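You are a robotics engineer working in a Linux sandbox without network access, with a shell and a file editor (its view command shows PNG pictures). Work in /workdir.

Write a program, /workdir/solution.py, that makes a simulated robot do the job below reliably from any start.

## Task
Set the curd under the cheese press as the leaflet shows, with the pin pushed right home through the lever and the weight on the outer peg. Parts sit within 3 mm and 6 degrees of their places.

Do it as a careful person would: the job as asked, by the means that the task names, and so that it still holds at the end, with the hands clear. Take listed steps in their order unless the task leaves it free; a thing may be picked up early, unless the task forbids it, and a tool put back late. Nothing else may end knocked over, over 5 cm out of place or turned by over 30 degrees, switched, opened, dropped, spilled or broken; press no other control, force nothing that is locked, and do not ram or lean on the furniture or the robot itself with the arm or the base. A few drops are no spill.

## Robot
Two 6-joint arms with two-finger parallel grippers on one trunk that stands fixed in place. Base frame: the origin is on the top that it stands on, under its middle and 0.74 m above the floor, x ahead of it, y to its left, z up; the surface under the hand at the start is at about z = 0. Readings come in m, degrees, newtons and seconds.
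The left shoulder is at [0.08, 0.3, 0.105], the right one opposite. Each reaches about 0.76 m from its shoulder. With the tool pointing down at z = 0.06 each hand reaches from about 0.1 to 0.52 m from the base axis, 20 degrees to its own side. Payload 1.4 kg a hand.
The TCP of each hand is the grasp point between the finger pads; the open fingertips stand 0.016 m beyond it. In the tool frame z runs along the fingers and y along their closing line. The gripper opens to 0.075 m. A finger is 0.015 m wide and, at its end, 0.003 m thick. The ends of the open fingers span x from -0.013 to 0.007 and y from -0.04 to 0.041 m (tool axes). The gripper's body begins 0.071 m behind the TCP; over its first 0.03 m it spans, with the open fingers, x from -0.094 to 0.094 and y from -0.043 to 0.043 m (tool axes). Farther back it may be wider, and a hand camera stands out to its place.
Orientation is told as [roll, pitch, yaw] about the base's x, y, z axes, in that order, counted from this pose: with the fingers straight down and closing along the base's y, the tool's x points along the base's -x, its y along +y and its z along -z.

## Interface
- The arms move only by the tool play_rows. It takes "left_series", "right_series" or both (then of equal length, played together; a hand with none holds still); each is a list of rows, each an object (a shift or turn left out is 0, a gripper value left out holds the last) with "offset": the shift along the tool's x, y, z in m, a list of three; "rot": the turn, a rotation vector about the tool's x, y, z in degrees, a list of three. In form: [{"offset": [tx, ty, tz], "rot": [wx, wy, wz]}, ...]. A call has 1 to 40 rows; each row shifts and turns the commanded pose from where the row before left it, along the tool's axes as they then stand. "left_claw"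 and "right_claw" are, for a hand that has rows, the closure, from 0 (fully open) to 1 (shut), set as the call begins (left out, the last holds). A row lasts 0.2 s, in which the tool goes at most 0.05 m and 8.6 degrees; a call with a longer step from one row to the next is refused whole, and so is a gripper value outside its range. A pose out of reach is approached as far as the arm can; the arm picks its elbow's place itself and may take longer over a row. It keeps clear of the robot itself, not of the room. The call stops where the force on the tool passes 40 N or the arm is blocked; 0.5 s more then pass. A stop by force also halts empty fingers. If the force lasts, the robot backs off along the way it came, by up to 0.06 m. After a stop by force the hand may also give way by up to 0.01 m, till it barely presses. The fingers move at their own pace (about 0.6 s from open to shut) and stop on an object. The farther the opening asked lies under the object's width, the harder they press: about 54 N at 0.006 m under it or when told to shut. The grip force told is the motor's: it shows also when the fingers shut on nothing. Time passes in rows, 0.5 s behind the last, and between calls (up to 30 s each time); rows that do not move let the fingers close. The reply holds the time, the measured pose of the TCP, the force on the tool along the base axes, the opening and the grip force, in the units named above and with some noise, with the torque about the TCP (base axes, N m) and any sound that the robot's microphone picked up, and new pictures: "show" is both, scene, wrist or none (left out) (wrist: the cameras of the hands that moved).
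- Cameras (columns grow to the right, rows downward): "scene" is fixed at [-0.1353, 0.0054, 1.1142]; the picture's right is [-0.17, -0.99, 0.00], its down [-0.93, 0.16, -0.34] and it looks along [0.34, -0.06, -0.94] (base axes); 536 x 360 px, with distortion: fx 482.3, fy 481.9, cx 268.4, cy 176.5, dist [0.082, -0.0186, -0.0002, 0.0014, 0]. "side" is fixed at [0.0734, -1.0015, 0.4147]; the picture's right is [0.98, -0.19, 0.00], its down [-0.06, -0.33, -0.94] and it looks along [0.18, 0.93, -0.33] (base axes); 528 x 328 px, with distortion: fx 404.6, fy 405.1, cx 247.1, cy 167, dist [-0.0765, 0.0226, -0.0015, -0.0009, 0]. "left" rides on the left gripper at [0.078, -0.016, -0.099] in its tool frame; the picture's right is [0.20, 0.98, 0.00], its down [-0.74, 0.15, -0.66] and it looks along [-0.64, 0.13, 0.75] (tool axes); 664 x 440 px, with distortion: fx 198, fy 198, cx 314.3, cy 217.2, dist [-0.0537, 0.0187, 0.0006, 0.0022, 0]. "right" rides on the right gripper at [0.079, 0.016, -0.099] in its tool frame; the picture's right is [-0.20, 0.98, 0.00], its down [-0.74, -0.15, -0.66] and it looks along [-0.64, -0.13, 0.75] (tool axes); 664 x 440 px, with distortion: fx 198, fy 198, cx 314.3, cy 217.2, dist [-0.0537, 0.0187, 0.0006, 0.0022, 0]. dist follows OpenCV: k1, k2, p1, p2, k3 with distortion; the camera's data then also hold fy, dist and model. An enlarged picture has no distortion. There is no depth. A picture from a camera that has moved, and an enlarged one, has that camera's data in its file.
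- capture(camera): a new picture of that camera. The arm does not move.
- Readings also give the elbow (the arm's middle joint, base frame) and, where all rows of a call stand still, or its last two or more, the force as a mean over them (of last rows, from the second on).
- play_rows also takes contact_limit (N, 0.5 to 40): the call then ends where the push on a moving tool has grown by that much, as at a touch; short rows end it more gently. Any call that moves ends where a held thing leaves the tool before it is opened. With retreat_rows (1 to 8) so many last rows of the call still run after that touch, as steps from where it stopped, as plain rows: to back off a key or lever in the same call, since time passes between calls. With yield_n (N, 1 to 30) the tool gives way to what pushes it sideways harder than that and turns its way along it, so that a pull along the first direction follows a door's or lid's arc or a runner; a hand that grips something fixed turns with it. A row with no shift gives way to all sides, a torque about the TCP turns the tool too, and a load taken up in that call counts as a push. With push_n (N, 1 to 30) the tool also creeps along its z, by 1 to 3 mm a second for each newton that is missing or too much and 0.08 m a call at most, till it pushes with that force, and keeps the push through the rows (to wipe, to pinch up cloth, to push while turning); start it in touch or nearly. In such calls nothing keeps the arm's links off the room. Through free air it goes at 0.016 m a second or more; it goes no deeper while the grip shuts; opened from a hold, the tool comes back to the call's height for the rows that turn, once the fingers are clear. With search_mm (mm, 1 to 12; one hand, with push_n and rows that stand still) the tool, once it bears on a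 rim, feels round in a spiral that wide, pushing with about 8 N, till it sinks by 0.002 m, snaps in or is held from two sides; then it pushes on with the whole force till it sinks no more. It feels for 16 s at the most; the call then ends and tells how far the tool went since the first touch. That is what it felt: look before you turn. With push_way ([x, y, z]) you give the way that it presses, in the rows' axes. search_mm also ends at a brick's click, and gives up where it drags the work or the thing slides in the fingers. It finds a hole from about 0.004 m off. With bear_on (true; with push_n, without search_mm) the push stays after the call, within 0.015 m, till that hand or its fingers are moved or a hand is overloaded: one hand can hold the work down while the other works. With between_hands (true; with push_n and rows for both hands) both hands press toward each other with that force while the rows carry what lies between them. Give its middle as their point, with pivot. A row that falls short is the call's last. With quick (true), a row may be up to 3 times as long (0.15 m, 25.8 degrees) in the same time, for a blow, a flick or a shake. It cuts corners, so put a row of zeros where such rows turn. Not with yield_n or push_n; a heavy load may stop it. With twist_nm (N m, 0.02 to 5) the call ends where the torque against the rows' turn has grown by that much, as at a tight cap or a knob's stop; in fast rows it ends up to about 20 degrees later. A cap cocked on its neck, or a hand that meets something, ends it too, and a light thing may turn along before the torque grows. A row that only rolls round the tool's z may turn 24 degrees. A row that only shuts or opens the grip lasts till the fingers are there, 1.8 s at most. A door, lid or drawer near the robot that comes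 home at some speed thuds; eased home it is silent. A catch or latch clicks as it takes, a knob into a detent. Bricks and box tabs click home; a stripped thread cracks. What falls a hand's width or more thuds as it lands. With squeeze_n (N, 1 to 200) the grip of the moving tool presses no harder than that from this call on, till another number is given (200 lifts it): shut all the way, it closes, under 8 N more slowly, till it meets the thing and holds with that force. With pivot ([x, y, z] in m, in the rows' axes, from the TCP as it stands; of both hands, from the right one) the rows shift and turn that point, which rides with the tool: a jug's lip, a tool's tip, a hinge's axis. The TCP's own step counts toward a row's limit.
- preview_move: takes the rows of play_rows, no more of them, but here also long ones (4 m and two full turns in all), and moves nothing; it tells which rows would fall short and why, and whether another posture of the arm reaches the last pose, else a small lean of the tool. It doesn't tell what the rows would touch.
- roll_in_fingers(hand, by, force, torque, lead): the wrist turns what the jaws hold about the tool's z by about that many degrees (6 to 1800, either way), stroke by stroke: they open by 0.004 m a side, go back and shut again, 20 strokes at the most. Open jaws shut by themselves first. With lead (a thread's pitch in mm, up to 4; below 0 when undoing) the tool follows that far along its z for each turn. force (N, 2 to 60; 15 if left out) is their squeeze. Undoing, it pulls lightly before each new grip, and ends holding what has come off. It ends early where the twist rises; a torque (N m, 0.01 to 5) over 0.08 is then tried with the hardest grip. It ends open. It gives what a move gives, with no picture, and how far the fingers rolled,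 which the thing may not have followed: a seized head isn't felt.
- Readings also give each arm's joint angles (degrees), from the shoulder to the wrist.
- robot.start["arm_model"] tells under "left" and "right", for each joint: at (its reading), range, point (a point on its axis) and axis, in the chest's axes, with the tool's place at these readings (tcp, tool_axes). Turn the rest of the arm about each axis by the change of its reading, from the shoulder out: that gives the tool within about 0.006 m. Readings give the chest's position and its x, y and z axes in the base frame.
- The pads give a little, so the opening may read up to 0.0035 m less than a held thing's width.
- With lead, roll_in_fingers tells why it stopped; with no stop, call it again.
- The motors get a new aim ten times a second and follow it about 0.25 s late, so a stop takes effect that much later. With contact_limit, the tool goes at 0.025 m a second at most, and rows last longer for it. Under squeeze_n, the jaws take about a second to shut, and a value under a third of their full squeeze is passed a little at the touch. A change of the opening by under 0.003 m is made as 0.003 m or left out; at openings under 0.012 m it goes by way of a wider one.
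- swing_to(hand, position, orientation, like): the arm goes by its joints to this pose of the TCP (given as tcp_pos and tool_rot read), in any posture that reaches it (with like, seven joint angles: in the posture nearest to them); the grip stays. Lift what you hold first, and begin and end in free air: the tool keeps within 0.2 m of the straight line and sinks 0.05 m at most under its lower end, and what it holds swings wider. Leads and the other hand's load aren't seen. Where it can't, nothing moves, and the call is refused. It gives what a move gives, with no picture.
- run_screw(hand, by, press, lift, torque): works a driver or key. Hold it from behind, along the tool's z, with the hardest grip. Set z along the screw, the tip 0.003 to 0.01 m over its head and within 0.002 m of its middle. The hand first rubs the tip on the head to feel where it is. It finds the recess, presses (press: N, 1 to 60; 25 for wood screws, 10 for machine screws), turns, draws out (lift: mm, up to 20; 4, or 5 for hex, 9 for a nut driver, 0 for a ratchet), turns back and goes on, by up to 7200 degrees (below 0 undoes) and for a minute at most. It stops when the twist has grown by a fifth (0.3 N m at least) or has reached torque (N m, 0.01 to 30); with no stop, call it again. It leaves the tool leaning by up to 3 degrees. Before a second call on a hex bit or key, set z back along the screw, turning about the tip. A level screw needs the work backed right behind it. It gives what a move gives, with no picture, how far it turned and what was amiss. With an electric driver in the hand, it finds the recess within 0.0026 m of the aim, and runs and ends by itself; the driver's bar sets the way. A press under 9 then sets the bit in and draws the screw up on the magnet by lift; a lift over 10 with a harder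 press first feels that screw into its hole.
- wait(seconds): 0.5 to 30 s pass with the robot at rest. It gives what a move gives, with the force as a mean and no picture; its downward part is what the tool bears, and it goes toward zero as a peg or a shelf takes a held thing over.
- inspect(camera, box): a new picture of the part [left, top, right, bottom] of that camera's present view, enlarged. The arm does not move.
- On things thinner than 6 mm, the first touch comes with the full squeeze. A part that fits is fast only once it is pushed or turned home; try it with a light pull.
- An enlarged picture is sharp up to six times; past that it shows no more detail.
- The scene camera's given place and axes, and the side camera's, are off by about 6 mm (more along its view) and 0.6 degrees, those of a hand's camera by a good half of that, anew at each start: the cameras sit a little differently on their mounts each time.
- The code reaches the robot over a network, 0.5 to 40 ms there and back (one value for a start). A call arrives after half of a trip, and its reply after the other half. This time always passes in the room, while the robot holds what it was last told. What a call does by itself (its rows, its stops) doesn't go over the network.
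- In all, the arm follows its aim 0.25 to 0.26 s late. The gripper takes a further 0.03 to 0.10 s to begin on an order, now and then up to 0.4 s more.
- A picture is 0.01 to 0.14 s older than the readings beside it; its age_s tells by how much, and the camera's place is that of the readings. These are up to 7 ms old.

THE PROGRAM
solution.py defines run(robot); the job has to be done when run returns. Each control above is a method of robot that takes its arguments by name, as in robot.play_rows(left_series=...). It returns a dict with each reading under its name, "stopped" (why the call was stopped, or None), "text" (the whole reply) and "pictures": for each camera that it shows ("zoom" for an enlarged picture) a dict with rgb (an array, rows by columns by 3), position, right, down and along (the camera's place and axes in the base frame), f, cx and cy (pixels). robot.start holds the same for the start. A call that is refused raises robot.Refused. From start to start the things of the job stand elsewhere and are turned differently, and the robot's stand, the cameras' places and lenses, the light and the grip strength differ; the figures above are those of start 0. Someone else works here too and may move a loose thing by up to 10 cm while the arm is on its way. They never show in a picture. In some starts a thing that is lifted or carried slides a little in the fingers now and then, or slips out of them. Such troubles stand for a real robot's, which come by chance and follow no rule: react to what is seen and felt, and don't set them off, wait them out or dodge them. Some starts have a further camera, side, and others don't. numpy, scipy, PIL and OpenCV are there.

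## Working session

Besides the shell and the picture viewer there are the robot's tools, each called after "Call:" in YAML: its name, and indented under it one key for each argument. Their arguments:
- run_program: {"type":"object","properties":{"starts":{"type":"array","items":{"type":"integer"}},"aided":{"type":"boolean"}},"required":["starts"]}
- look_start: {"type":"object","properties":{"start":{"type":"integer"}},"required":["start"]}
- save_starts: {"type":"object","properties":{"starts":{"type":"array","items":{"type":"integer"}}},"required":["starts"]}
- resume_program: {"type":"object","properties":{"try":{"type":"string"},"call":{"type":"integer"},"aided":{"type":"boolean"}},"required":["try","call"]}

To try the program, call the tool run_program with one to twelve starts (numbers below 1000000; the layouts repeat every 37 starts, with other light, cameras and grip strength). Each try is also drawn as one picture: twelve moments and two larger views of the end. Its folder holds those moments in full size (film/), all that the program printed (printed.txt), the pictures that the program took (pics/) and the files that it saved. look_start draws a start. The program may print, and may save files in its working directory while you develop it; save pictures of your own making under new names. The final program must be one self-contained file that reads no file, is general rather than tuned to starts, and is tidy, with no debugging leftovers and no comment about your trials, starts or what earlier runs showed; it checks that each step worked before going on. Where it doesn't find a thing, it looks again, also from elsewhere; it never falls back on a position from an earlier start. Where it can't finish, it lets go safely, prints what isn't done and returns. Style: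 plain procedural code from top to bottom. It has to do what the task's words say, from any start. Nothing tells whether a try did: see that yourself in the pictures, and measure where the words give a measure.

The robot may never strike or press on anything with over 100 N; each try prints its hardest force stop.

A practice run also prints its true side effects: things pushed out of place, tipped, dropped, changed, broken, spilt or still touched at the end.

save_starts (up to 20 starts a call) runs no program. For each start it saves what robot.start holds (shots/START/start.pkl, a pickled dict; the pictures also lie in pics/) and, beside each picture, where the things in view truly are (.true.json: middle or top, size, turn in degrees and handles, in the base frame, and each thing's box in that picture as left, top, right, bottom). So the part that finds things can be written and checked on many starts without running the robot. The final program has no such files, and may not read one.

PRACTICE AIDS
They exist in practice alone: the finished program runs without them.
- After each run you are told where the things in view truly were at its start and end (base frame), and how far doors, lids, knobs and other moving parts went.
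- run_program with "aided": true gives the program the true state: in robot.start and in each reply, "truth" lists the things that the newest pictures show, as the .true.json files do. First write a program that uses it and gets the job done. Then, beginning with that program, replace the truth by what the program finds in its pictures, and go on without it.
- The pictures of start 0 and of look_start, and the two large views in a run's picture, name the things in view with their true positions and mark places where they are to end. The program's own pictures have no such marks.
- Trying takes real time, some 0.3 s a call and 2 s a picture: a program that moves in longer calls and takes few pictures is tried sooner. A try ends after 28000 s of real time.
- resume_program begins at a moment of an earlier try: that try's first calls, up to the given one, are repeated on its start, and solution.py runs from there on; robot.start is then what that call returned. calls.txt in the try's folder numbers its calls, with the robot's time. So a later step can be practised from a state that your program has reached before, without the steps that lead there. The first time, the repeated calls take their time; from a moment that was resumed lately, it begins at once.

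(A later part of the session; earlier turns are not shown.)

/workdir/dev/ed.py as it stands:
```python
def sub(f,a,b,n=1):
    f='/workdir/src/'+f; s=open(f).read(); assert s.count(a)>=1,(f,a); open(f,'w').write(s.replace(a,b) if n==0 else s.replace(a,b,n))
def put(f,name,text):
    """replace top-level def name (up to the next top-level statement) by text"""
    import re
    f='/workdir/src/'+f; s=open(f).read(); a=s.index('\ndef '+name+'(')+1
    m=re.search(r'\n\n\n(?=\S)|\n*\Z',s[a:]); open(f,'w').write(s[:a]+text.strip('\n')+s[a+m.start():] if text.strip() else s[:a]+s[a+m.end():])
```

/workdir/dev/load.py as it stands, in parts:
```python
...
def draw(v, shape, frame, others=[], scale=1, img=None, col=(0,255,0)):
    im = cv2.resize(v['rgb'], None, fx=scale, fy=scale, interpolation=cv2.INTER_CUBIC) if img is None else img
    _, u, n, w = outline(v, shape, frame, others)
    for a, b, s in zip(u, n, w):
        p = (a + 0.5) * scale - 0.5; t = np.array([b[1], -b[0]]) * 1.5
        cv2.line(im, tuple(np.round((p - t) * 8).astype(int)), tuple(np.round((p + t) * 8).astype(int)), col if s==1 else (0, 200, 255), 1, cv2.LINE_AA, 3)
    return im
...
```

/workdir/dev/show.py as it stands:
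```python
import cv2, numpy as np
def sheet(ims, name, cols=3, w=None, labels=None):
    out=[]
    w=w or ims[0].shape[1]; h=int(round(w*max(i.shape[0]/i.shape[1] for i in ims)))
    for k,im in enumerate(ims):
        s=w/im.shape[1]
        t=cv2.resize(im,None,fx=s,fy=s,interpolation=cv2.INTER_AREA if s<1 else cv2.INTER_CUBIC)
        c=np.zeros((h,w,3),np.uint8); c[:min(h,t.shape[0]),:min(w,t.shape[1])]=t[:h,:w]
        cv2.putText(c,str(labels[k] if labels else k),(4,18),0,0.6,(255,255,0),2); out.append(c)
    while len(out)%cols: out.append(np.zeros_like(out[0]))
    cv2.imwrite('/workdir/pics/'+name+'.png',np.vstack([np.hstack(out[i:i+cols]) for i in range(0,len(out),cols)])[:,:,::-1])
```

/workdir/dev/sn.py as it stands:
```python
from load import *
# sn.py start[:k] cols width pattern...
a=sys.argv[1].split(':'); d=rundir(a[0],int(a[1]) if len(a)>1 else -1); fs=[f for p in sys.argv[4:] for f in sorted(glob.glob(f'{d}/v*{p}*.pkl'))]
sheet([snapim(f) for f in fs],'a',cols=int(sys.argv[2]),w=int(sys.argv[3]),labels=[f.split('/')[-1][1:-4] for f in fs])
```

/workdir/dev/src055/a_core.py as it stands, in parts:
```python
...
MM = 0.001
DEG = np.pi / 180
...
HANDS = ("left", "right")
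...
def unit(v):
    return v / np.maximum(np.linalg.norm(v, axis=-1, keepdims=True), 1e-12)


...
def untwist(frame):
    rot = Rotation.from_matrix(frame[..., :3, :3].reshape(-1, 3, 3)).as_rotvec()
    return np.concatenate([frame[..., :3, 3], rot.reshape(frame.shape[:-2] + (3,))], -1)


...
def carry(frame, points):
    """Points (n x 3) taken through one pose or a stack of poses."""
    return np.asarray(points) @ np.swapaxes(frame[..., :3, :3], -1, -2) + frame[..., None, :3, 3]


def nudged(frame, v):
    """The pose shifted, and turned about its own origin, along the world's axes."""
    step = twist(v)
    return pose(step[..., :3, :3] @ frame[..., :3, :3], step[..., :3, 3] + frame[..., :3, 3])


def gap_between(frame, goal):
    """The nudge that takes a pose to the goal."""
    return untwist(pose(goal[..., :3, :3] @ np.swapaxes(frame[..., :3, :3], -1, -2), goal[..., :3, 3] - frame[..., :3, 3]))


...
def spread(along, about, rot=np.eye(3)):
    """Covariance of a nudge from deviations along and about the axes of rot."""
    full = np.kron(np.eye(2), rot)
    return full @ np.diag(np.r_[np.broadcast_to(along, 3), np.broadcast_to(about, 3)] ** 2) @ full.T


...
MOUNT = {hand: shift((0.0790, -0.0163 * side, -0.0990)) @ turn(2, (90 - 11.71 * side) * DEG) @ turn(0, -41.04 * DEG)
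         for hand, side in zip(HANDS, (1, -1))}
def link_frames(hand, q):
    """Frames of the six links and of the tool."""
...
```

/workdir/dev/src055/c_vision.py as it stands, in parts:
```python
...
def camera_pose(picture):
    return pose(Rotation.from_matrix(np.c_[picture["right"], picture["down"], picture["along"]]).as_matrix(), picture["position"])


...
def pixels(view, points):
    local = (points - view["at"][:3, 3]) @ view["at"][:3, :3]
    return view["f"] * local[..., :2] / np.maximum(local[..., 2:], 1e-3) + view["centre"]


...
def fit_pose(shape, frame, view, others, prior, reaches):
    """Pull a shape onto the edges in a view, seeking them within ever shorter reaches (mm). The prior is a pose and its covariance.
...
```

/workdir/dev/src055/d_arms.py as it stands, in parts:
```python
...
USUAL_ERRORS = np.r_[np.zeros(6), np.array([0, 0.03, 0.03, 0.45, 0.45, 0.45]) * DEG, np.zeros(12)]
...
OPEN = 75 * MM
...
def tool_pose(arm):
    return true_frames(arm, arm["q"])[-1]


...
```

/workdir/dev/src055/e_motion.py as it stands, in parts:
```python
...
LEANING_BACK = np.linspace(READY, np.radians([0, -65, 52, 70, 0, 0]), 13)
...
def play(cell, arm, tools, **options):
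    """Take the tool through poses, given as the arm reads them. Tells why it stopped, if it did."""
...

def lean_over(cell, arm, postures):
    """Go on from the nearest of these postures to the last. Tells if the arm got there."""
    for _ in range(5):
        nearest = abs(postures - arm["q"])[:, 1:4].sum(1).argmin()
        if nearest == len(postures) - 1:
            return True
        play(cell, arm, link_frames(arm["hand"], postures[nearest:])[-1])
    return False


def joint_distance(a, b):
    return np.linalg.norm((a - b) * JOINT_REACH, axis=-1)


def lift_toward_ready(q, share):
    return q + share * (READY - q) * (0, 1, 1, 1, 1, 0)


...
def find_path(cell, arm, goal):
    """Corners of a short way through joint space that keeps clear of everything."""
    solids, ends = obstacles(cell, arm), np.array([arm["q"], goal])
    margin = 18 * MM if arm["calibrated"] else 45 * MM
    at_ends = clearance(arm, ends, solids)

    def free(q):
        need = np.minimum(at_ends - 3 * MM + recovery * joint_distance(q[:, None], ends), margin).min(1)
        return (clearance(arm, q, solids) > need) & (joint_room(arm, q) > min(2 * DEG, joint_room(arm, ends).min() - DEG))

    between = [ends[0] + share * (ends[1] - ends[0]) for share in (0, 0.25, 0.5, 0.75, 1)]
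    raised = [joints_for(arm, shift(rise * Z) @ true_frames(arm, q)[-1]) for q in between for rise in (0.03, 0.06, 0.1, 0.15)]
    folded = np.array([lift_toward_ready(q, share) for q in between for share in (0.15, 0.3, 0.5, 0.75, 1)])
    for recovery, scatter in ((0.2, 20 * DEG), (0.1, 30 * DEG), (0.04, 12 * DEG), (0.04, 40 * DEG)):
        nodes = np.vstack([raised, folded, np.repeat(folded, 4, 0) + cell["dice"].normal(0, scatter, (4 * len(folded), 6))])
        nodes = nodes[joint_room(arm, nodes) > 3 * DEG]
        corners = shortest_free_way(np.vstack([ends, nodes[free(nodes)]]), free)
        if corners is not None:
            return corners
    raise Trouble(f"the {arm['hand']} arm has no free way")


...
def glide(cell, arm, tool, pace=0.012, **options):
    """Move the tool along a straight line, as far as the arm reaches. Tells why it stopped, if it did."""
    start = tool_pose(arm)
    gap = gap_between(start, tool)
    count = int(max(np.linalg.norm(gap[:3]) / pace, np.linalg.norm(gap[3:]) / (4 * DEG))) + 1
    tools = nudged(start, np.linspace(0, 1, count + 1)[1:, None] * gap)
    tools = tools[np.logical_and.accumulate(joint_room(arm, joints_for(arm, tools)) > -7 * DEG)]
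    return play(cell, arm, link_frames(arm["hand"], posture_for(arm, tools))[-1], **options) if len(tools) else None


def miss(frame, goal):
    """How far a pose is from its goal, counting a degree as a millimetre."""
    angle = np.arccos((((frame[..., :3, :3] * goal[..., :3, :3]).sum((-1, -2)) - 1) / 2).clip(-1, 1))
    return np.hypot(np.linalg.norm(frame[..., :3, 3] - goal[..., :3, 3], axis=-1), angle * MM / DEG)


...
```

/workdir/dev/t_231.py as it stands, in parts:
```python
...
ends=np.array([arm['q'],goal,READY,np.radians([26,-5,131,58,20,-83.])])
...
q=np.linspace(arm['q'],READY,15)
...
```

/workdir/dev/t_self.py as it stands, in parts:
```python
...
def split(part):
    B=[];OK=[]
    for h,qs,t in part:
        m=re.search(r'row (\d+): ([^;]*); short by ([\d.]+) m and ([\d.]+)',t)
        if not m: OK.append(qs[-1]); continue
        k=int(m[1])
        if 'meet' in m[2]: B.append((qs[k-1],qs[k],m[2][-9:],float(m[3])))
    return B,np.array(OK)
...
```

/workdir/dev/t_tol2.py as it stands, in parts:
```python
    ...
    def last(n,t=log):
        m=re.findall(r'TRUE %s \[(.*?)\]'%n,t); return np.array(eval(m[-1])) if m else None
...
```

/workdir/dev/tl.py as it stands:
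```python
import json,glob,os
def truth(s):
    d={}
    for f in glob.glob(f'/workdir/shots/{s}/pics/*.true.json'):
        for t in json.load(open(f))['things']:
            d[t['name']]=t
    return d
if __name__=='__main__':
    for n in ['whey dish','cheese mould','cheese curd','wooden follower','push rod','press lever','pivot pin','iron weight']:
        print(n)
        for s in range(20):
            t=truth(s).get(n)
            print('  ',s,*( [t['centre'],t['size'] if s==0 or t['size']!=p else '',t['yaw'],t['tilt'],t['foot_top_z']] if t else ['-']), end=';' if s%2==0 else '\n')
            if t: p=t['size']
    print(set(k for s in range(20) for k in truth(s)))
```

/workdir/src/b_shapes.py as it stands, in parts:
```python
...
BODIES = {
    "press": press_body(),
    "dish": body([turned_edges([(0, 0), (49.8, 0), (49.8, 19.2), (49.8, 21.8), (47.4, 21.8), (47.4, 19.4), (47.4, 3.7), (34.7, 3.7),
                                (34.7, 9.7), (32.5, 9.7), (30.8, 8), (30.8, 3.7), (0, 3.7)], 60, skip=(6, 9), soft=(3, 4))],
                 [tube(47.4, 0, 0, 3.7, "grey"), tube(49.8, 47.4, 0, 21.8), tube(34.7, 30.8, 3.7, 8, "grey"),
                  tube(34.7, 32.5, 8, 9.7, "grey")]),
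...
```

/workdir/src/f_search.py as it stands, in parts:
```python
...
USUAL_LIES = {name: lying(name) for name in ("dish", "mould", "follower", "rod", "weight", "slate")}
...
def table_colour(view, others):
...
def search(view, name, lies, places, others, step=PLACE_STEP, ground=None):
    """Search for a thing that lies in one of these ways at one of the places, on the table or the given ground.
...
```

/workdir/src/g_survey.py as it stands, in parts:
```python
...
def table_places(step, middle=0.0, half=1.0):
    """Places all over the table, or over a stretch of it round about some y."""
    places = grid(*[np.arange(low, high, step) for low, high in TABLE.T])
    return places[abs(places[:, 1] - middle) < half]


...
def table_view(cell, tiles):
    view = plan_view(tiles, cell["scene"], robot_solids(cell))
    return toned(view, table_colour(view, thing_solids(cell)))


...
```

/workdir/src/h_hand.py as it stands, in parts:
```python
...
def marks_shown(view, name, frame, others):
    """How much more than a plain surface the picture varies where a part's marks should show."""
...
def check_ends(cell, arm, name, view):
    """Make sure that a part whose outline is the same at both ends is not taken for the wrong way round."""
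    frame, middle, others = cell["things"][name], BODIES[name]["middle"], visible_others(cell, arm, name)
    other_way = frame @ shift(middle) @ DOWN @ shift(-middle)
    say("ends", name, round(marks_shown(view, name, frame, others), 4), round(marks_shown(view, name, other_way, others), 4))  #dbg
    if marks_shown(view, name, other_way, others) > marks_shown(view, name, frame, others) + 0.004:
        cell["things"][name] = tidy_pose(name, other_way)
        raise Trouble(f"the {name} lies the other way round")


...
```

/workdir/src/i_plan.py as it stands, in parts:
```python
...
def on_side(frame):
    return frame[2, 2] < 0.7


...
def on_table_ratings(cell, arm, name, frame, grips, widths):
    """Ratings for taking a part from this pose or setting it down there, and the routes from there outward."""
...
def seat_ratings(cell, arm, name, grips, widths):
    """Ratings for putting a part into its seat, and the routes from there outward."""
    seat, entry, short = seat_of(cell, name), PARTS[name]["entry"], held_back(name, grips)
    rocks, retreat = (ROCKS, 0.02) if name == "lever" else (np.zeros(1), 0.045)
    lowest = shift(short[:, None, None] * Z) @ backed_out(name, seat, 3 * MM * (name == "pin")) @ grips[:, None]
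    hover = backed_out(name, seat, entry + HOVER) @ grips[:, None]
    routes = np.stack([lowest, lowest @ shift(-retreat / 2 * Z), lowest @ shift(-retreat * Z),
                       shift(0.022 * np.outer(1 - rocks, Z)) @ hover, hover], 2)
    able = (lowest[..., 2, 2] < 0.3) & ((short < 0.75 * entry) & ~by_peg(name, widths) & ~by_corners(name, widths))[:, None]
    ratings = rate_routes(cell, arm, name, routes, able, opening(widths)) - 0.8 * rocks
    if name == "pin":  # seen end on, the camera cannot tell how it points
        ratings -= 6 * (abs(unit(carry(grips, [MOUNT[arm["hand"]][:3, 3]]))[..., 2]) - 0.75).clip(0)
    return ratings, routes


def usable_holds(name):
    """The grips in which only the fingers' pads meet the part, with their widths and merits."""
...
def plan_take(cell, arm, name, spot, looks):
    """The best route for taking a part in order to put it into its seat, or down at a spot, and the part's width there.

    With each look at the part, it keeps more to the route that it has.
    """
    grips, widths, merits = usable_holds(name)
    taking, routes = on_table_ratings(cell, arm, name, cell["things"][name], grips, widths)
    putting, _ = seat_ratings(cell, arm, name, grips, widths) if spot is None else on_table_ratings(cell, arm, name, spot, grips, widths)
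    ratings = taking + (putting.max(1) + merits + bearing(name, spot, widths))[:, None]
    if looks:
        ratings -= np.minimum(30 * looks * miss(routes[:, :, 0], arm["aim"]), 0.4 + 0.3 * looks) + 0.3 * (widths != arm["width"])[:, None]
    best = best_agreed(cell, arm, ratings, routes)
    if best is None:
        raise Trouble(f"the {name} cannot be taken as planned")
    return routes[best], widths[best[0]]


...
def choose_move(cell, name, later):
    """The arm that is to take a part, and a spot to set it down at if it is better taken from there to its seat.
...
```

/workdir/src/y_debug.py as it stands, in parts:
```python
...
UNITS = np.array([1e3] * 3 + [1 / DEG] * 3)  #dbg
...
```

View /workdir/pics/a.png

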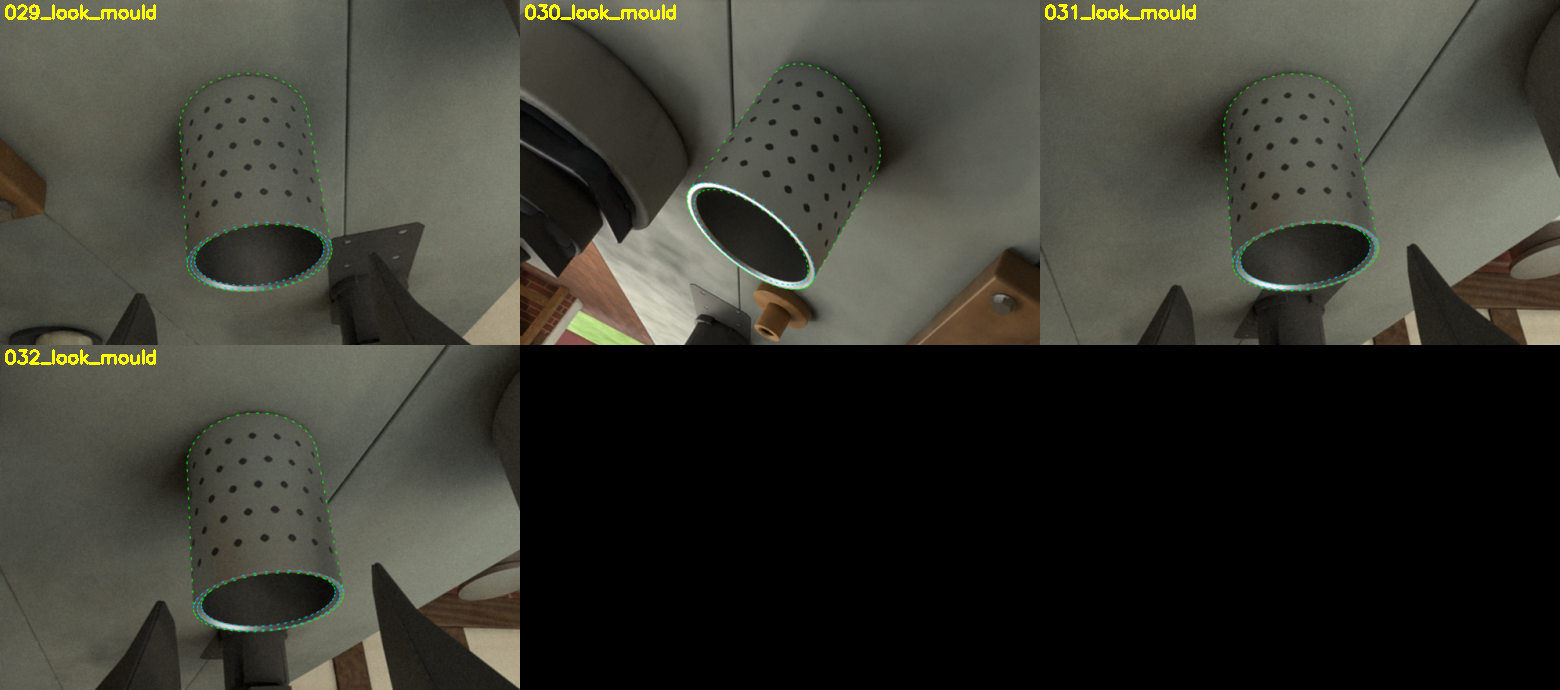

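```bash
cd /workdir; rm -rf dev/src061; cp -r src dev/src061; cd dev; python - <<'E'
from ed import *
sub('h_hand.py','''    if marks_shown(view, name, other_way, others) > marks_shown(view, name, frame, others) + 0.004:
''','''    lead = 1 if on_side(frame) else 2
    if marks_shown(view, name, other_way, others) > lead * marks_shown(view, name, frame, others) + 0.004:
''')
sub('i_plan.py','''    if name == "pin":  # seen end on''','''    if name in ("rod", "pin"):  # seen end on''')
sub('i_plan.py','''        ratings -= np.minimum(30 * looks * miss(routes[:, :, 0], arm["aim"]), 0.4 + 0.3 * looks) + 0.3 * (widths != arm["width"])[:, None]
''','''        ratings -= np.minimum(30 * looks * miss(routes[:, :, 0], arm["aim"]), 0.4 + 0.3 * looks)
        ratings -= 0.3 * (widths != arm["width"])[:, None]
''')
put('e_motion.py','lean_over','''
def straight_way(start, end, pace, turning):
    """Evenly spaced poses on from one pose to another."""
    gap = gap_between(start, end)
    count = int(max(np.linalg.norm(gap[:3]) / pace, np.linalg.norm(gap[3:]) / turning)) + 1
    return nudged(start, np.linspace(0, 1, count + 1)[1:, None] * gap)


def lean_over(cell, arm, postures):
    """Go on from the nearest of these postures to the last. Tells if the arm got there."""
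    tools = link_frames(arm["hand"], postures)[-1]
    for _ in range(10):
        nearest = miss(tools, arm["read"]).argmin()
        if nearest == len(tools) - 1:
            return True
        play(cell, arm, np.concatenate([straight_way(arm["read"], tools[nearest], 0.045, 8 * DEG), tools[nearest + 1:]]))
    return False
''')
sub('e_motion.py','''    start = tool_pose(arm)
    gap = gap_between(start, tool)
    count = int(max(np.linalg.norm(gap[:3]) / pace, np.linalg.norm(gap[3:]) / (4 * DEG))) + 1
    tools = nudged(start, np.linspace(0, 1, count + 1)[1:, None] * gap)
''','''    tools = straight_way(tool_pose(arm), tool, pace, 4 * DEG)
''')
sub('e_motion.py','''    margin = 18 * MM if arm["calibrated"] else 45 * MM
    at_ends''','''    full_margin = 18 * MM if arm["calibrated"] else 45 * MM
    at_ends''')
sub('e_motion.py','''recovery * joint_distance(q[:, None], ends), margin).min(1)''','''recovery * joint_distance(q[:, None], ends), share * full_margin).min(1)''')
sub('e_motion.py','''    between = [ends[0] + share * (ends[1] - ends[0]) for share in (0, 0.25, 0.5, 0.75, 1)]
''','''    between = np.linspace(*ends, 5)
''')
sub('e_motion.py','''lift_toward_ready(q, share) for q in between for share in (0.15''','''lift_toward_ready(q, fold) for q in between for fold in (0.15''')
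sub('e_motion.py','''    for recovery, scatter in ((0.2, 20 * DEG), (0.1, 30 * DEG), (0.04, 12 * DEG), (0.04, 40 * DEG)):
        nodes = np.vstack([raised, folded, np.repeat(folded, 4, 0) + cell["dice"].normal(0, scatter, (4 * len(folded), 6))])
''','''    for share, recovery, scatter in ((1, 0.2, 20), (1, 0.1, 30), (1, 0.04, 12), (1, 0.04, 40), (0.6, 0.04, 20), (0.3, 0.04, 12)):
        nodes = np.vstack([raised, folded, np.repeat(folded, 4, 0) + cell["dice"].normal(0, scatter * DEG, (4 * len(folded), 6))])
''')
E
./go.sh; export OMP_NUM_THREADS=1 OPENBLAS_NUM_THREADS=1; sed -i '/^print({k:np.round/,$d' t_231.py; sed -i 's/^goal=np.radians.*/goal=np.radians([-68,-3,112,62,-19,93.])/' t_231.py; time python t_231.py
cat > t_229.py <<'E'
from load import *
cell=pickle.load(open('/workdir/runs/061_start229/cp228_rod.pkl','rb'))
arm,spot=choose_move(cell,'rod',cell)
grips,widths,merits=usable_holds('rod')
t=on_table_ratings(cell,arm,'rod',cell['things']['rod'],grips,widths)[0].max(1); s=seat_ratings(cell,arm,'rod',grips,widths)[0].max(1)
tot=t+s+merits
for k in np.argsort(-tot)[:8]: print(k,tot[k].round(2),t[k].round(2),s[k].round(2),widths[k],np.degrees(np.arccos(unit(carry(grips[k],[MOUNT['right'][:3,3]]))[0,2])).round())
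E
python t_229.py
```

```text
[ 26.6035459  -18.17109252 133.05677589  79.21489579  15.66612144 -51.25184009] [[-173.  -88.   20.  -88.  -88. -118.]
 [ 148.  118.  175.   88.   88.  118.]] 8.785104214689278
[ -0.4 -65.6  53.5  68.7  -0.3   0.2]
[ 0.01622891  0.03251554  0.06       -0.0010391 ] [ 8.78510421 25.         28.         30.        ]
[0.06 0.06 0.06 0.06] [0.03019406 0.14796072 0.14544333 0.1025071 ] [ 0.01622891  0.03251554  0.06       -0.0010391 ]
[[  3. -15. 121.  82.   7. -15.]
 [-21. -15. 106.  65.  -1.  21.]
 [-44. -13. 104.  63.  -5.  57.]
 [-68.  -3. 112.  62. -19.  93.]]
[[ -3. -22. 115.  80.   2.   7.]
 [  0. -20.  90.  60.   0.   0.]]
[[ 26. -16. 127.  81.  17. -59.]
 [ 26.  -5. 131.  58.  20. -83.]]
choose rod [4.86 3.43] 6.36 left None
13 4.86 2.32 2.54 0.024 71.0
49 4.78 2.32 2.56 0.024 70.0
14 4.73 2.13 2.59 0.024 62.0
50 4.71 2.14 2.67 0.024 61.0
15 4.23 1.41 2.82 0.024 53.0
51 4.15 1.43 2.82 0.024 53.0
86 3.87 2.04 2.53 0.018000000000000002 67.0
85 3.59 1.91 2.39 0.018000000000000002 76.0
real	0m28.316s
user	0m27.825s
sys	0m0.319s
```

```bash
cd /workdir/dev; grep -v "ripening\|^TEXT\|misfit\|^\[v\|^settle\|^plan\|^feel" ../runs/061_start226/log.txt | sed -n '13,110p' | cut -c1-230; export OMP_NUM_THREADS=1 OPENBLAS_NUM_THREADS=1; python sn.py 226 1 1300 001_; grep -h "^feet" ../runs/06*/log.txt ../runs/05*/log.txt | awk '{print $NF}' | sort -n | tr '\n' ' '
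```

```text
feet [13.7 -9.9 -0.   0.   0.  -0.1] 0.39
  leaning curd 0.2 0.13
survey {'leaflet': 0.59, 'cheeses': 0.3, 'dish': 0.61, 'curd': 0.2, 'lever': 0.61, 'follower': 0.88, 'pin': 0.73, 'slate': 0.85, 'weight': 0.82, 'mould': 0.61, 'pin rest': 0.6, 'rod rest': 0.72, 'lever rest': 0.29, 'rod': 0.52}
TRUE leaflet [647, 26, 133] 0
calibrate right [ 22. -12.  98.  64. -13.   9.] [-4.2 12.1  0.  -0.9 -1.6 -1.5] 0.85
calibrate right [ 74. -19. 129.  64.  43. -80.] [-10.7   4.3  -7.5  -1.2   1.7  -0.7] 0.91
calibrate right [ 89. -19. 103.  78.  30.  37.] [ 1.2  4.8  1.4  0.1  1.  -0.3] 0.78
calibrate right [ -7. -24. 139.  30. -45.  51.] [ 1.2 -2.6  2.   0.6 -0.4 -0. ] 0.67
calibrate right [ -2.  -9. 102.  69. -36. -72.] [ 0.3 -0.4 -2.8 -1.1 -0.4 -0.2] 0.76
calibrate right [  4.   6.  91.  73. -30.  83.] [-2.5 -0.8 -0.  -0.2  0.6  0.1] 0.82
calibrate right [ 47. -11. 101.  76.  -7. -73.] [ 0.3  0.7 -0.6 -0.  -0.2 -0. ] 0.77
calibrate right [ 69. -25. 126.  41.  36.  12.] [ 0.6  0.  -0.2 -0.1  0.6 -0.2] 0.76
calibrate right [ 77.  -1.  88.  79.  23. -56.] [ 0.3  0.4  0.7 -0.1  0.3  0.1] 0.84
errors [  2.51   0.42   0.08   1.32  -1.18   1.73   0.    -0.01   0.02   0.12   0.33   0.45  -0.45  -1.96  -2.86  -0.05  -0.08  -0.04  27.97 -27.46  -2.03   0.04  -0.68   0.04]
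calibrate left [-59.  -8.  92.  57.   9.   5.] [-14.7  15.3  -7.6   1.3   2.8  -0.5] 0.57
calibrate left [-17. -12. 113.  52.  34. -83.] [ 6.9 10.3 -4.9  1.5 -1.7 -2.1] 0.63
calibrate left [-82.  20.  63.  79. -31.  74.] [ 0.5 -6.2 10.3 -1.5 -0.8 -0.5] 0.93
calibrate left [-83.   3. 114.  22. -26.  61.] [-3.  -5.3  3.4 -1.   0.4 -0.1] 0.79
calibrate left [-69. -20. 118.  35. -21. -81.] [ 1.5 -0.7  0.2 -1.2  0.2 -0.3] 0.76
calibrate left [-66.  20.  61.  75. -15. -75.] [ 0.2 -1.6 -2.2 -0.7  0.3 -0.4] 0.84
calibrate left [-24.   4.  80.  63.  39. -20.] [-0.6  1.3 -3.3 -0.1 -0.6 -0.3] 0.79
calibrate left [-59. -24. 113.  46.   4.  73.] [-0.6  0.1 -0.2  0.1 -0.3 -0.2] 0.86
calibrate left [-84.  12.  78.  62. -38. -25.] [-1.8 -0.3 -0.5 -0.3  1.1 -0.1] 0.84
errors [  3.24  -0.22   0.5   -1.18   0.49   0.89  -0.     0.05   0.07   0.37   0.43   0.45   1.5    0.57  -1.83  -0.15   0.29   0.21 -11.98 -25.52  -0.2    0.05  -0.62   0.04]
===== dish
choose dish [3.72 5.58] 7.08 right None
checkpoint 63 dish
TRUE whey dish [467, -69, 11] 0
look dish 0.34 [ 9.9 12.4 15.6  0.1  4.4 -0. ] [ 446.5 -103.9   26.5]
TRUE whey dish [473, -63, 11] 0
search near dish 0.9
look dish 0.91 [ 0.4  0.7  0.1 -0.   0.3  0. ] [482.6 -65.9  11.4]
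look dish 0.91 [-0.1 -0.  -0.2 -0.1  0.4 -0. ] [482.5 -65.8  11.2]
TRUE whey dish [472, -68, 11] 0
closed dish 0.0057 [-0.2  0.  -0.4 -0.1  0.4 -0. ]
TRUE whey dish [471, -68, 44] 1
grip dish 0.36 0.83 [-4.3 -1.3 -1.1  0.2 -0.5  0.1] 0.0057
TRUE whey dish [305, -86, 73] 0
grip dish 0.81 0.81 [ 0.  -0.  -0.3  0.   0.5  0. ] 0.0057
TRUE whey dish [298, -86, 49] 0
press 0.88 [-1.7  1.1 -0.4  0.1  0.2  0. ]
grip dish 0.82 0.82 [-0.  -0.   0.1 -0.1  0.  -0. ] 0.0057
TRUE whey dish [299, -85, 41] 0
TRUE whey dish [300, -85, 40] 0
TRUE whey dish [300, -85, 31] 0
grip dish 0.85 0.85 [ 0.  -0.   0.  -0.1  0.  -0. ] 0.0057
inside dish [0.7 1.3 0.1]
centre [-1.3  0.7 -0. ] [ 0.5 -0.3  1.5]
TRUE whey dish [300, -84, 31] 0
centre [-0.1 -0.3 -0. ] [5.2 0.1 4. ]
centred [-0.1 -0.3] [5.2 0.1 4. ]
press 0.78 [0.2 0.6 0.1 0.1 0.  0.1]
placed dish True 0.81 [-0.1  0.1 -0.3  0.1 -0.3 -0. ]
seated dish [-0.3  0.2  0.3]
===== mould
choose mould [4.99 5.2 ] 6.7 right None
checkpoint 108 mould
look mould 0.58 [-4.3  9.3  0.7  0.   1.9 -0. ] [387.8 153.5  35.2]
search near mould 0.63
ends mould 0.0366 0.0226
look mould 0.76 [-1.9 -0.8  2.1  0.3  0.2 -0. ] [386.  152.6  37.4]
ends mould 0.0521 0.0031
TRUE cheese mould [383, 161, 35] 0
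closed mould 0.0597 [ 1.3  0.8  2.6 -0.1  0.   0.5]
TRUE cheese mould [384, 163, 81] 0
grip mould 0.84 0.84 [-0.  -0.1 -1.5 -0.2 -0.1  0.2] 0.0597
TRUE cheese mould [299, -87, 103] 3
grip mould 0.42 0.73 [ 4.2  0.1  6.   0.1  4.3 -0.1] 0.0597
TRUE cheese mould [297, -85, 91] 2
press 0.83 [ 0.9 -0.5 -0.7  0.1  0.1 -0.3]
host dish 0.76 [ 0.1  0.6  0.7  0.2  0.  -0. ]
grip mould 0.8 0.8 [-0.2 -0.2  0.3  0.1 -0.3 -0.1] 0.0597
TRUE cheese mould [298, -87, 82] 2
TRUE cheese mould [299, -86, 82] 2
TRUE cheese mould [300, -87, 82] 2
TRUE cheese mould [299, -87, 82] 2
TRUE whey dish [299, -85, 31] 0
TRUE cheese mould [298, -87, 60] 2
grip mould 0.9 0.9 [ 1.3  0.  -1.2 -0.2 -0.   0.2] 0.0597
inside mould [0.3 2.2 0.2]
centre [ 2.2  0.5 -0. ] [-0.1 -1.5  2.6]
TRUE cheese mould [299, -86, 60] 2
centre [ 0.3  1.  -0. ] [-3.8 -1.5 -0.5]
TRUE cheese mould [300, -86, 60] 2
centre [ 0.5 -0.3 -0. ] [-3.1 -2.7 -1.3]
centred [ 0.5 -0.3] [-3.1 -2.7 -1.3]
TRUE whey dish [300, -85, 31] 0
TRUE cheese mould [300, -85, 59] 0
press 0.81 [ 0.6 -0.8 -0.3  0.1  0.1 -0.3]
placed mould True 0.85 [-0.4  0.6  0.7 -0.3  0.2  0. ]
seated mould [0.7 0.7 0.4]
===== curd
  leaning curd 0.23 0.11
  leaning rod 0.5 0.39
survey {'leaflet': 0.6, 'cheeses': 0.37, 'dish': 0.61, 'curd': 0.23, 'lever': 0.64, 'follower': 0.86, 'pin': 0.69, 'slate': 0.84, 'weight': 0.82, 'mould': 0.61, 'pin rest': 0.6, 'rod rest': 0.71, 'lever rest': 0.29, 'rod': 0.5}
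  leaning curd 0 0.0
search near curd 0
  leaning curd 0 0.43
0.39 0.47 0.48 0.55 0.58 0.58 0.61 0.62 0.63 0.63 0.64 0.64 0.64 0.65 0.67 0.67 0.67 0.68 0.69 0.69 0.69 0.69 0.69 0.7 0.71 0.71 0.72 0.72 0.72 0.72 0.73 0.73 0.73 0.73 0.74 0.74 0.75 0.76 0.76 0.76 0.77 0.77 0.77 0.77 0.77 0.78 0.78 0.78 0.78 0.79 0.79 0.81 0.81 0.81 0.81 0.81 0.82 0.82 0.82 0.82 0.82 0.83 0.83 0.83 0.83 0.84 0.84 0.84 0.84 0.84 0.84 0.85 
```

View /workdir/pics/a.png

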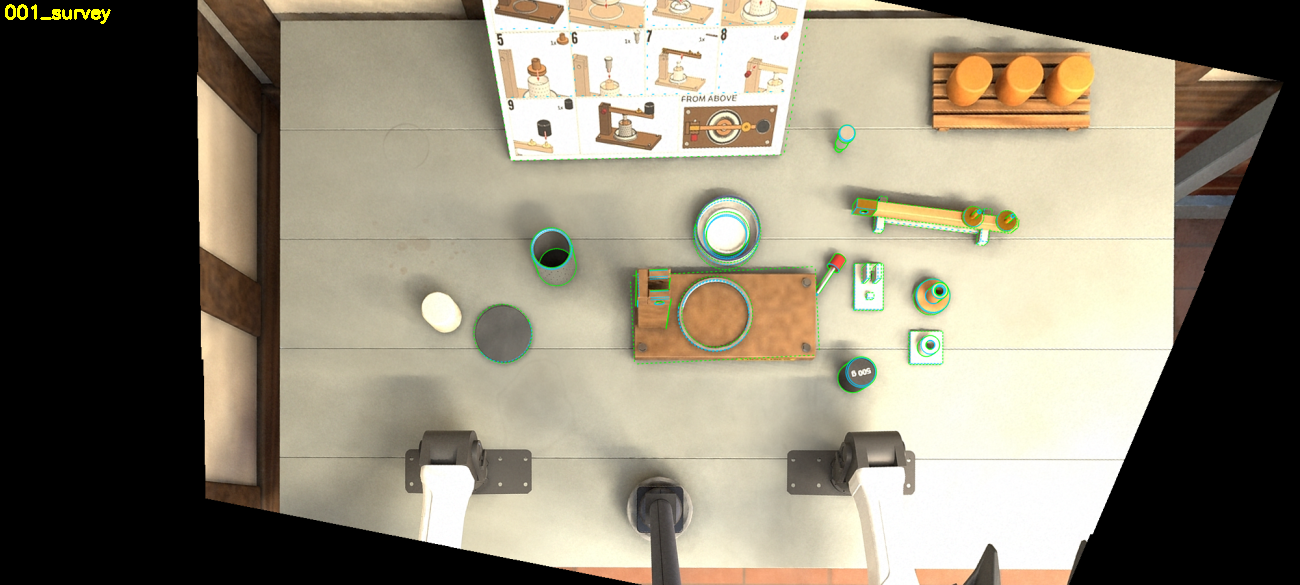

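```bash
cd /workdir/dev; cat t_feet.py | head -40; cat ../src/c_vision.py; ls ../runs/061_start226/pics | head -24 | tr '\n' ' '; cat ../runs/061_start226/pics/*zoom.json 2>/dev/null | head -c 900
```

```text
from surv import *
ims=[]
for s in range(10):
    d,v=survey_data(s); set_tone(v,[]); v['hiders']=v['hiders'][:2]+v['hiders'][5:]
    m,T=search(v,'press',USUAL_LIES['press'],grid(np.arange(0.1,0.5,0.008),np.arange(-0.5,0.5,0.008)),[],0.008)
    T1,told,share=fit_pose(BODIES['press'],T,[v],[],(T,spread((0.01,0.01,0.015),np.array([0.7,0.7,3])*DEG)),[4*MM,3*MM,2*MM,2*MM,MM,MM])
    up=shift(T1[:3,3]*(1,1,0))@turn(2,np.arctan2(T1[1,0],T1[0,0])); v['at']=up@inverse(T1)@v['at']
    oth=placed(BODIES['press']['solids'],up); A=[];B=[];Zs=[]
    for n in ('dish','follower','weight','mould','slate','pin rest','rod rest'):
        G=true_pose(s,n); c=(G@BODIES[n]['solids'][0]['at'])[:2,3]
        m,F=search(v,n,USUAL_LIES[n],c+grid(span(0.04,0.004),span(0.04,0.004)),oth,0.004)
        if m>0.55: A.append(F[:2,3]);B.append(G[:2,3])
    A=np.array(A);B=np.array(B); a=A-A.mean(0); b=B-B.mean(0); th=np.arctan2((a[:,0]*b[:,1]-a[:,1]*b[:,0]).sum(),(a*b).sum())
    C=shift(np.r_[B.mean(0),0])@turn(2,th)@shift(-np.r_[A.mean(0),0]); v['at']=C@v['at']
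    print(s,'share %.2f'%share,'corr',gap_between(T1,up)*[1e3,1e3,1e3,57,57,57],'resid',(carry(C,np.pad(A,((0,0),(0,1))))[:,:2]-B).std(0)*1e3,'press',(C@up)[:2,3]*1e3,np.degrees(np.arctan2((C@up)[1,0],(C@up)[0,0])).round(1))
    g=grid(np.arange(0.1,-0.02,-0.001),np.arange(0.42,-0.42,-0.001)); ims.append(sample(v['rgb'],pixels(v,np.c_[g,0*g[:,0]+0.004])).reshape(-1,840,3)[:120])
    pickle.dump((v['at'],C@up),open(f'/tmp/cam{s}.pkl','wb'))
M=np.median(ims,0).astype(np.uint8); G=M.mean(2)
print('rows',[(100-i,int(G[i,35:50].mean())) for i in range(15,105,1) if abs(G[i+1,35:50].mean()-G[i-1,35:50].mean())>15])
print('cols',[(420-j,int(G[50:70,j].mean())) for j in range(1,839) if abs(G[50:70,j+1].mean()-G[50:70,j-1].mean())>20])
hs=[]
for s in (0,9,10,13,2,18):
    p=start(s)['pictures']['scene']; v=make_view(p,camera_pose(p),[]); hs.append(mask(v,TRUNK))
sheet(hs,'a',cols=3); sheet([M],'b',cols=1,w=1680)
# ---------------------------------------------------------------- pictures
# A view is a pinhole picture with its camera's pose ("at") and the solids that may hide things in it.

def camera_pose(picture):
    return pose(Rotation.from_matrix(np.c_[picture["right"], picture["down"], picture["along"]]).as_matrix(), picture["position"])


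def make_view(picture, at, hiders):
    rgb, focal = picture["rgb"], picture["f"]
    if picture.get("dist") is not None:
        lens = [np.array([[focal, 0, picture["cx"]], [0, fy, picture["cy"]], [0, 0, 1]]) for fy in (picture.get("fy", focal), focal)]
        maps = cv2.initUndistortRectifyMap(lens[0], np.array(picture["dist"]), None, lens[1], rgb.shape[1::-1], cv2.CV_32FC1)
        rgb = cv2.remap(rgb, *maps, cv2.INTER_LINEAR, borderMode=cv2.BORDER_REPLICATE)
    return dict(rgb=rgb, log=np.log(rgb.astype(np.float32) + 12), f=focal, centre=np.array([picture["cx"], picture["cy"]]),
                covered=np.pad(np.ones(np.subtract(rgb.shape[:2], 6), np.uint8), 3), at=at, hiders=hiders, cache={})


def pixels(view, points):
    local = (points - view["at"][:3, 3]) @ view["at"][:3, :3]
    return view["f"] * local[..., :2] / np.maximum(local[..., 2:], 1e-3) + view["centre"]


def rays_through(view, pixel):
    flat = (pixel - view["centre"]) / view["f"]
    return unit(np.concatenate([flat, np.ones_like(flat[..., :1])], -1)) @ view["at"][:3, :3].T


def in_picture(view, pixel):
    return sample(view["covered"], pixel) > 0.5


def pixel_sizes(view, points):
    """The size of a pixel at each point, in a few steps."""
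    depths = np.log2(np.maximum((points - view["at"][:3, 3]) @ view["at"][:3, 2], 0.02))
    return 2 ** (depths.mean() + np.round(depths - depths.mean())) / view["f"]


def sample(image, pixel):
    """Values of an image at any array of pixels."""
    flat = pixel.reshape(-1, 2).clip(-1, 4000).astype(np.float32)
    rows = np.resize(flat, (len(flat) // 1000 + 1, 1000, 2))
    values = cv2.remap(image, rows, None, cv2.INTER_LINEAR, borderMode=cv2.BORDER_REPLICATE)
    return values.reshape((-1,) + image.shape[2:])[:len(flat)].reshape(pixel.shape[:-1] + image.shape[2:])


def in_sight(eye, points, solids, inset=0.3 * MM):
    """Which points no solid hides from the eye."""
    free = np.ones(len(points), bool)
    centres, sizes = np.reshape([solid["at"][:3, 3] for solid in solids], (-1, 3)) - eye, np.array([solid["size"] for solid in solids])
    for batch in batches(len(points), 5000):
        some = points[batch]
        rays, length = unit(eye - some), np.linalg.norm(eye - some, axis=-1)
        along = (-rays @ centres.T).clip(0, length[:, None])
        near = (centres ** 2).sum(1) + along * (along + 2 * rays @ centres.T) < (sizes - inset) ** 2
        for k in np.flatnonzero(near.any(0)):
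            free[batch][near[:, k]] &= ray_depth(solids[k], some[near[:, k]], rays[near[:, k]], inset) > length[near[:, k]]
    return free


def outline(view, shape, frame, others):
    """The edge samples that a view should show: points, pixels, pixel normals and weights."""
    eye = view["at"][:3, 3]
    edges = moved_edges(shape["edges"], frame)
    point, tangent, normal_a, normal_b = edges[:, 0:3], edges[:, 3:6], edges[:, 6:9], edges[:, 9:12]
    radius, side = edges[:, 12:13], edges[:, 13:14]
    sight = point - eye
    square = sight - tangent * (sight * tangent).sum(1, keepdims=True)
    across = unit(np.cross(tangent, square))
    across *= np.where(side != 0, side, np.sign((across * (normal_a + normal_b)).sum(1, keepdims=True) + 1e-9))
    near = np.minimum(radius / np.linalg.norm(square, axis=1, keepdims=True), 0.99)
    points = point + radius * (across * np.sqrt(1 - near ** 2) - near * unit(square))
    front_a, front_b = (sight * normal_a).sum(1) < 0, (sight * normal_b).sum(1) < 0
    rim = (side[:, 0] != 0) | (front_a != front_b)
    keep = (rim | (front_a & front_b & (radius[:, 0] == 0))) & in_picture(view, pixels(view, points))
    points, tangent, rim = points[keep], tangent[keep], rim[keep]
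    probes = points + 0.2 * MM * across[keep] * rim[:, None] + MM * unit(eye - points)
    keep = in_sight(eye, probes, placed(shape["solids"], frame) + others + view["hiders"])
    points, tangent, rim = points[keep], tangent[keep], rim[keep]
    pixel = pixels(view, points)
    way = unit(pixels(view, points + 0.1 * MM * tangent) - pixel)
    return points, pixel, way[:, ::-1] * (1, -1), np.where(rim, 1.0, 0.5)


def edge_field(view, blur):
    """Direction of the picture's edges (doubled angle), with their contrast levelled."""
    key = ("field", blur)
    if key not in view["cache"]:
        fine = max(0.8, blur / 4)
        light, xx, yy, xy = view["log"].mean(2), 0, 0, 0
        for k in range(4):
            image = cv2.GaussianBlur(2 * (view["log"][..., k] - light) if k < 3 else light, (0, 0), fine)
            dx, dy = [cv2.Sobel(image, cv2.CV_32F, *order, scale=fine / 4) for order in ((1, 0), (0, 1))]
            xx, yy, xy = xx + dx * dx, yy + dy * dy, xy + dx * dy
        field = np.dstack([xx - yy, 2 * xy]) / (xx + yy + 0.06 ** 2)[..., None]
        view["cache"][key] = cv2.GaussianBlur(field, (0, 0), blur) * (0.7 + 0.7 * blur / fine)
    return view["cache"][key]


def edge_match(view, pixel, normal, blur):
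    field = sample(edge_field(view, float(np.round(np.clip(blur, 1, 12)))), pixel)
    value = field[..., 0] * (normal[:, 0] ** 2 - normal[:, 1] ** 2) + field[..., 1] * 2 * normal[:, 0] * normal[:, 1]
    return np.minimum(value, 1) * in_picture(view, pixel)


def nearest_edges(view, pixel, normal, reach):
    """Offset to the best edge within reach along each normal, and how clear that edge is."""
    step = max(1, round(reach / 8))
    count = int(np.ceil(reach / step)) + 1
    if ("soft", step) not in view["cache"]:
        view["cache"]["soft", step] = cv2.GaussianBlur(view["log"], (0, 0), 0.7 * step)
    offsets = np.arange(-count - 1, count + 2)
    line = pixel[:, None] + step * offsets[:, None] * normal[:, None]
    beside = step * normal[:, None, ::-1] * (1, -1)
    profile = sum(sample(view["cache"]["soft", step], line + k * beside) for k in (-2, 0, 2)) / 3
    change = profile[:, 2:] - profile[:, :-2]
    light = change.mean(2)
    strength = np.sqrt(light ** 2 + 4 * ((change - light[..., None]) ** 2).sum(2))
    before, here, after = strength[:, :-2], strength[:, 1:-1], strength[:, 2:]
    offsets = offsets[2:-2]
    merit = ((here >= before) & (here > after)) * here / (here + 0.15) * np.exp(-0.5 * (offsets / (0.6 * count)) ** 2)
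    best = np.arange(len(pixel)), merit.argmax(1)
    fraction = 0.5 * (before - after)[best] / np.minimum((before - 2 * here + after)[best], -1e-6)
    clear = (merit[best] > 0) * np.clip((here[best] - 0.025) / 0.1, 0, 1)
    return (offsets[best[1]] + fraction.clip(-1, 1)) * step, clear


def fit_pose(shape, frame, view, others, prior, reaches):
    """Pull a shape onto the edges in a view, seeking them within ever shorter reaches (mm). The prior is a pose and its covariance.

    Gives the pose, what the edges alone tell of it (an information matrix), and the share of edges found.
    """
    stiff = np.linalg.inv(prior[1])
    for reach in np.array(reaches) * MM:
        points, pixel, normal, weight = outline(view, shape, frame, others)
        if len(points) < 8:
            return frame, np.zeros((6, 6)), 0
        sizes, (offset, clear) = pixel_sizes(view, points), np.zeros((2, len(points)))
        for size in np.unique(sizes):
            band = sizes == size
            offset[band], clear[band] = nearest_edges(view, pixel[band], normal[band], max(reach / size, 2))
        local, aim, noise = carry(inverse(frame), points), (pixel * normal).sum(1) + offset, np.maximum(0.6, reach / sizes / 2.5)
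        for _ in range(3):
            points = carry(frame, local)
            error = (pixels(view, points) * normal).sum(1) - aim
            eye = (points - view["at"][:3, 3]) @ view["at"][:3, :3]
            slope = view["f"] / eye[:, 2:] * np.c_[normal, -(normal * eye[:, :2]).sum(1) / eye[:, 2]] @ view["at"][:3, :3].T
            rows = np.c_[slope, np.cross(points - frame[:3, 3], slope)]
            trust = weight * clear / (1 + (error / noise) ** 2) ** 2 / noise ** 2 / 5
            told = rows.T @ (trust[:, None] * rows)
            frame = nudged(frame, -np.linalg.solve(told + stiff, rows.T @ (trust * error) + stiff @ gap_between(prior[0], frame)))
    found = (clear > 0.1) & (abs(error) < np.maximum(1, 0.35 * MM / sizes))
    return frame, told, weight @ found / max(weight.sum(), 20)


def plan_view(tiles, at, hiders):
    """Join a camera's enlarged pictures into one that looks straight down at the table, a millimetre a pixel."""
    eye, rows, columns = at[:3, 3], 900, 2000
    plan = pose(np.array([-Y, -X, -Z]).T, eye)
    picture = dict(f=eye[2] / MM, cx=columns / 2 - eye[1] / MM, cy=rows - 100 - eye[0] / MM)
    lens = np.array([[picture["f"], 0, picture["cx"]], [0, picture["f"], picture["cy"]], [0, 0, 1]])
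    total, weight = np.zeros((rows, columns, 3), np.float32), np.full((rows, columns), 1e-6, np.float32)
    for tile in tiles:
        warp = lens @ plan[:3, :3].T @ at[:3, :3] @ np.linalg.inv([[tile["f"], 0, tile["cx"]], [0, tile["f"], tile["cy"]], [0, 0, 1]])
        inside = cv2.distanceTransform(np.pad(np.ones(np.subtract(tile["rgb"].shape[:2], 4), np.uint8), 2), cv2.DIST_L1, 3)
        share = cv2.warpPerspective(inside, warp, (columns, rows))
        total += share[..., None] * cv2.warpPerspective(tile["rgb"], warp, (columns, rows), flags=cv2.INTER_CUBIC)
        weight += share
    total /= weight[..., None]
    picture["rgb"] = cv2.convertScaleAbs(total)
    return dict(make_view(picture, plan, hiders), covered=np.pad(weight[1:-1, 1:-1] > 3, 1).astype(np.uint8))


000_left.json 000_left.png 000_right.json 000_right.png 000_scene.json 000_scene.png 000_side.json 000_side.png 009_zoom.json 009_zoom.png 010_zoom.json 010_zoom.png 011_zoom.json 011_zoom.png 012_zoom.json 012_zoom.png 013_zoom.json 013_zoom.png 014_zoom.json 014_zoom.png 015_zoom.json 015_zoom.png 016_zoom.json 016_zoom.png {"position": [-0.0152, 0.0273, 1.1074], "right": [-0.1935, -0.9811, 0.0], "down": [-0.925, 0.1824, -0.3333], "along": [0.327, -0.0645, -0.9428], "f": 991.0, "cx": 642.0, "cy": 341.6, "age_s": 0.086}{"position": [-0.0152, 0.0273, 1.1074], "right": [-0.1935, -0.9811, 0.0], "down": [-0.925, 0.1824, -0.3333], "along": [0.327, -0.0645, -0.9428], "f": 985.0, "cx": 640.1, "cy": 132.3, "age_s": 0.073}{"position": [-0.0152, 0.0273, 1.1074], "right": [-0.1935, -0.9811, 0.0], "down": [-0.925, 0.1824, -0.3333], "along": [0.327, -0.0645, -0.9428], "f": 993.7, "cx": 642.6, "cy": -78.7, "age_s": 0.093}{"position": [-0.0152, 0.0273, 1.1074], "right": [-0.1935, -0.9811, 0.0], "down": [-0.925, 0.1824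, -0.3333], "along": [0.327, -0.0645, -0.9428], "f": 989.8, "cx": 270.2, "cy": 341.6, "age_s": 0.103}{"position": [-0.0152, 0.0273, 1.1074], "right": [-0.1935, -0.9811, 0.0], "down": [-0.925, 0.1824, -0.3333],
```

```bash
cd /workdir/dev; cat > tiles.py <<'E'
from load import *
import json, os
from PIL import Image
def pic(f):
    d=json.load(open(f)); d['rgb']=np.array(Image.open(f[:-5]+'.png').convert('RGB')); return d
def first_survey(d):
    sc=pic(d+'/pics/000_scene.json'); tiles=[]
    for f in sorted(glob.glob(d+'/pics/*_zoom.json')):
        p=json.load(open(f))
        if p['position'][2]<0.9: break
        tiles.append(pic(f))
    arms={h:dict(hand=h,errors=USUAL_ERRORS,load=0,gap=OPEN,q=LEANING_BACK[-1]) for h in HANDS}
    return dict(arms=arms,scene=camera_pose(sc),things={},walls=[],fitted=[],empty={},**{'last seen':{}}),tiles
E
cat > t_press2.py <<'E'
from tiles import *
import re
for d in sorted(glob.glob('/workdir/runs/0[56]*_start*')):
    if not glob.glob(d+'/cp*dish*') or not os.path.exists(d+'/v001_survey.pkl'): continue
    v=pickle.load(open(d+'/v001_survey.pkl','rb')); P=v['things']['press']; L=open(d+'/log.txt').read()
    m=re.search(r'TRUE rod rest (\[.*\])',L); f=re.search(r'feet (.*)',L)
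    print(d[-12:], round(np.degrees(np.arctan2(P[1,0],P[0,0])),1), round(P[0,3]*1000), round(P[1,3]*1000-eval(m[1])[1]-330) if m else None, f[1].split()[-1], v['ref'].round(1), end=' | ')
E
export OMP_NUM_THREADS=1 OPENBLAS_NUM_THREADS=1; python t_press2.py | tr '|' '\n' | awk '{print $2,$3,$4,$5,$1}' | sort -n | awk 'NR<=6 || NR>64'
cat > t_press3.py <<'E'
from tiles import *
cell,tiles=first_survey('/workdir/runs/061_start226')
view=table_view(cell,tiles)
worth, press = search(view, "press", USUAL_LIES["press"], table_places(0.008, half=0.65), [], 0.008)
print(worth,untwist(press)*UNITS)
p2,_,share = fit_pose(BODIES["press"], press, view, [], (press, spread((0.01, 0.01, 0.015), np.array([0.7, 0.7, 3]) * DEG)), (4, 3, 2, 2, 1, 1))
print(share,untwist(p2)*UNITS)
u=pixels(view,p2[:3,3]).astype(int)
ims=[draw(view,BODIES['press'],p,scale=3)[(u[1]-110)*3:(u[1]+100)*3,(u[0]-150)*3:(u[0]+190)*3] for p in (press,p2)]
sheet(ims,'a',cols=2,w=800)
u=pixels(view,np.array([0.303,0.336,0.04])).astype(int); print(view['rgb'][u[1],u[0]],view['tone'][u[1],u[0]], np.exp(table_colour(view,[]))-12)
E
python t_press3.py
```

```text
-90.4 300 0 0.62 /060_start63
-90.3 253 0 0.81 061_start232
-90.2 251 0 0.84 052_start195
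-90.2 299 -1 0.63 051_start174
-90.2 299 -1 0.67 051_start149
-90.2 300 -1 0.72 052_start191
-90.0 301 0 0.83 055_start208
-90.0 301 0 0.84 052_start190
-90.0 301 2 0.74 050_start160
-90.0 302 1 0.58 055_start205
-89.9 301 0 0.79 061_start227
-89.9 301 0 0.84 050_start175
-89.8 251 1 0.76 055_start206
-87.1 311 -12 0.39 061_start226
    
0.6387474281263374 [314.62 -97.39  -0.05   0.37  -0.39 -85.99]
0.47619047619047616 [311.11 -97.4    7.08   0.15  -0.25 -87.14]
[255 254 222] [ 0.26 -0.06  0.  ] [199.22 186.53 161.36]
```

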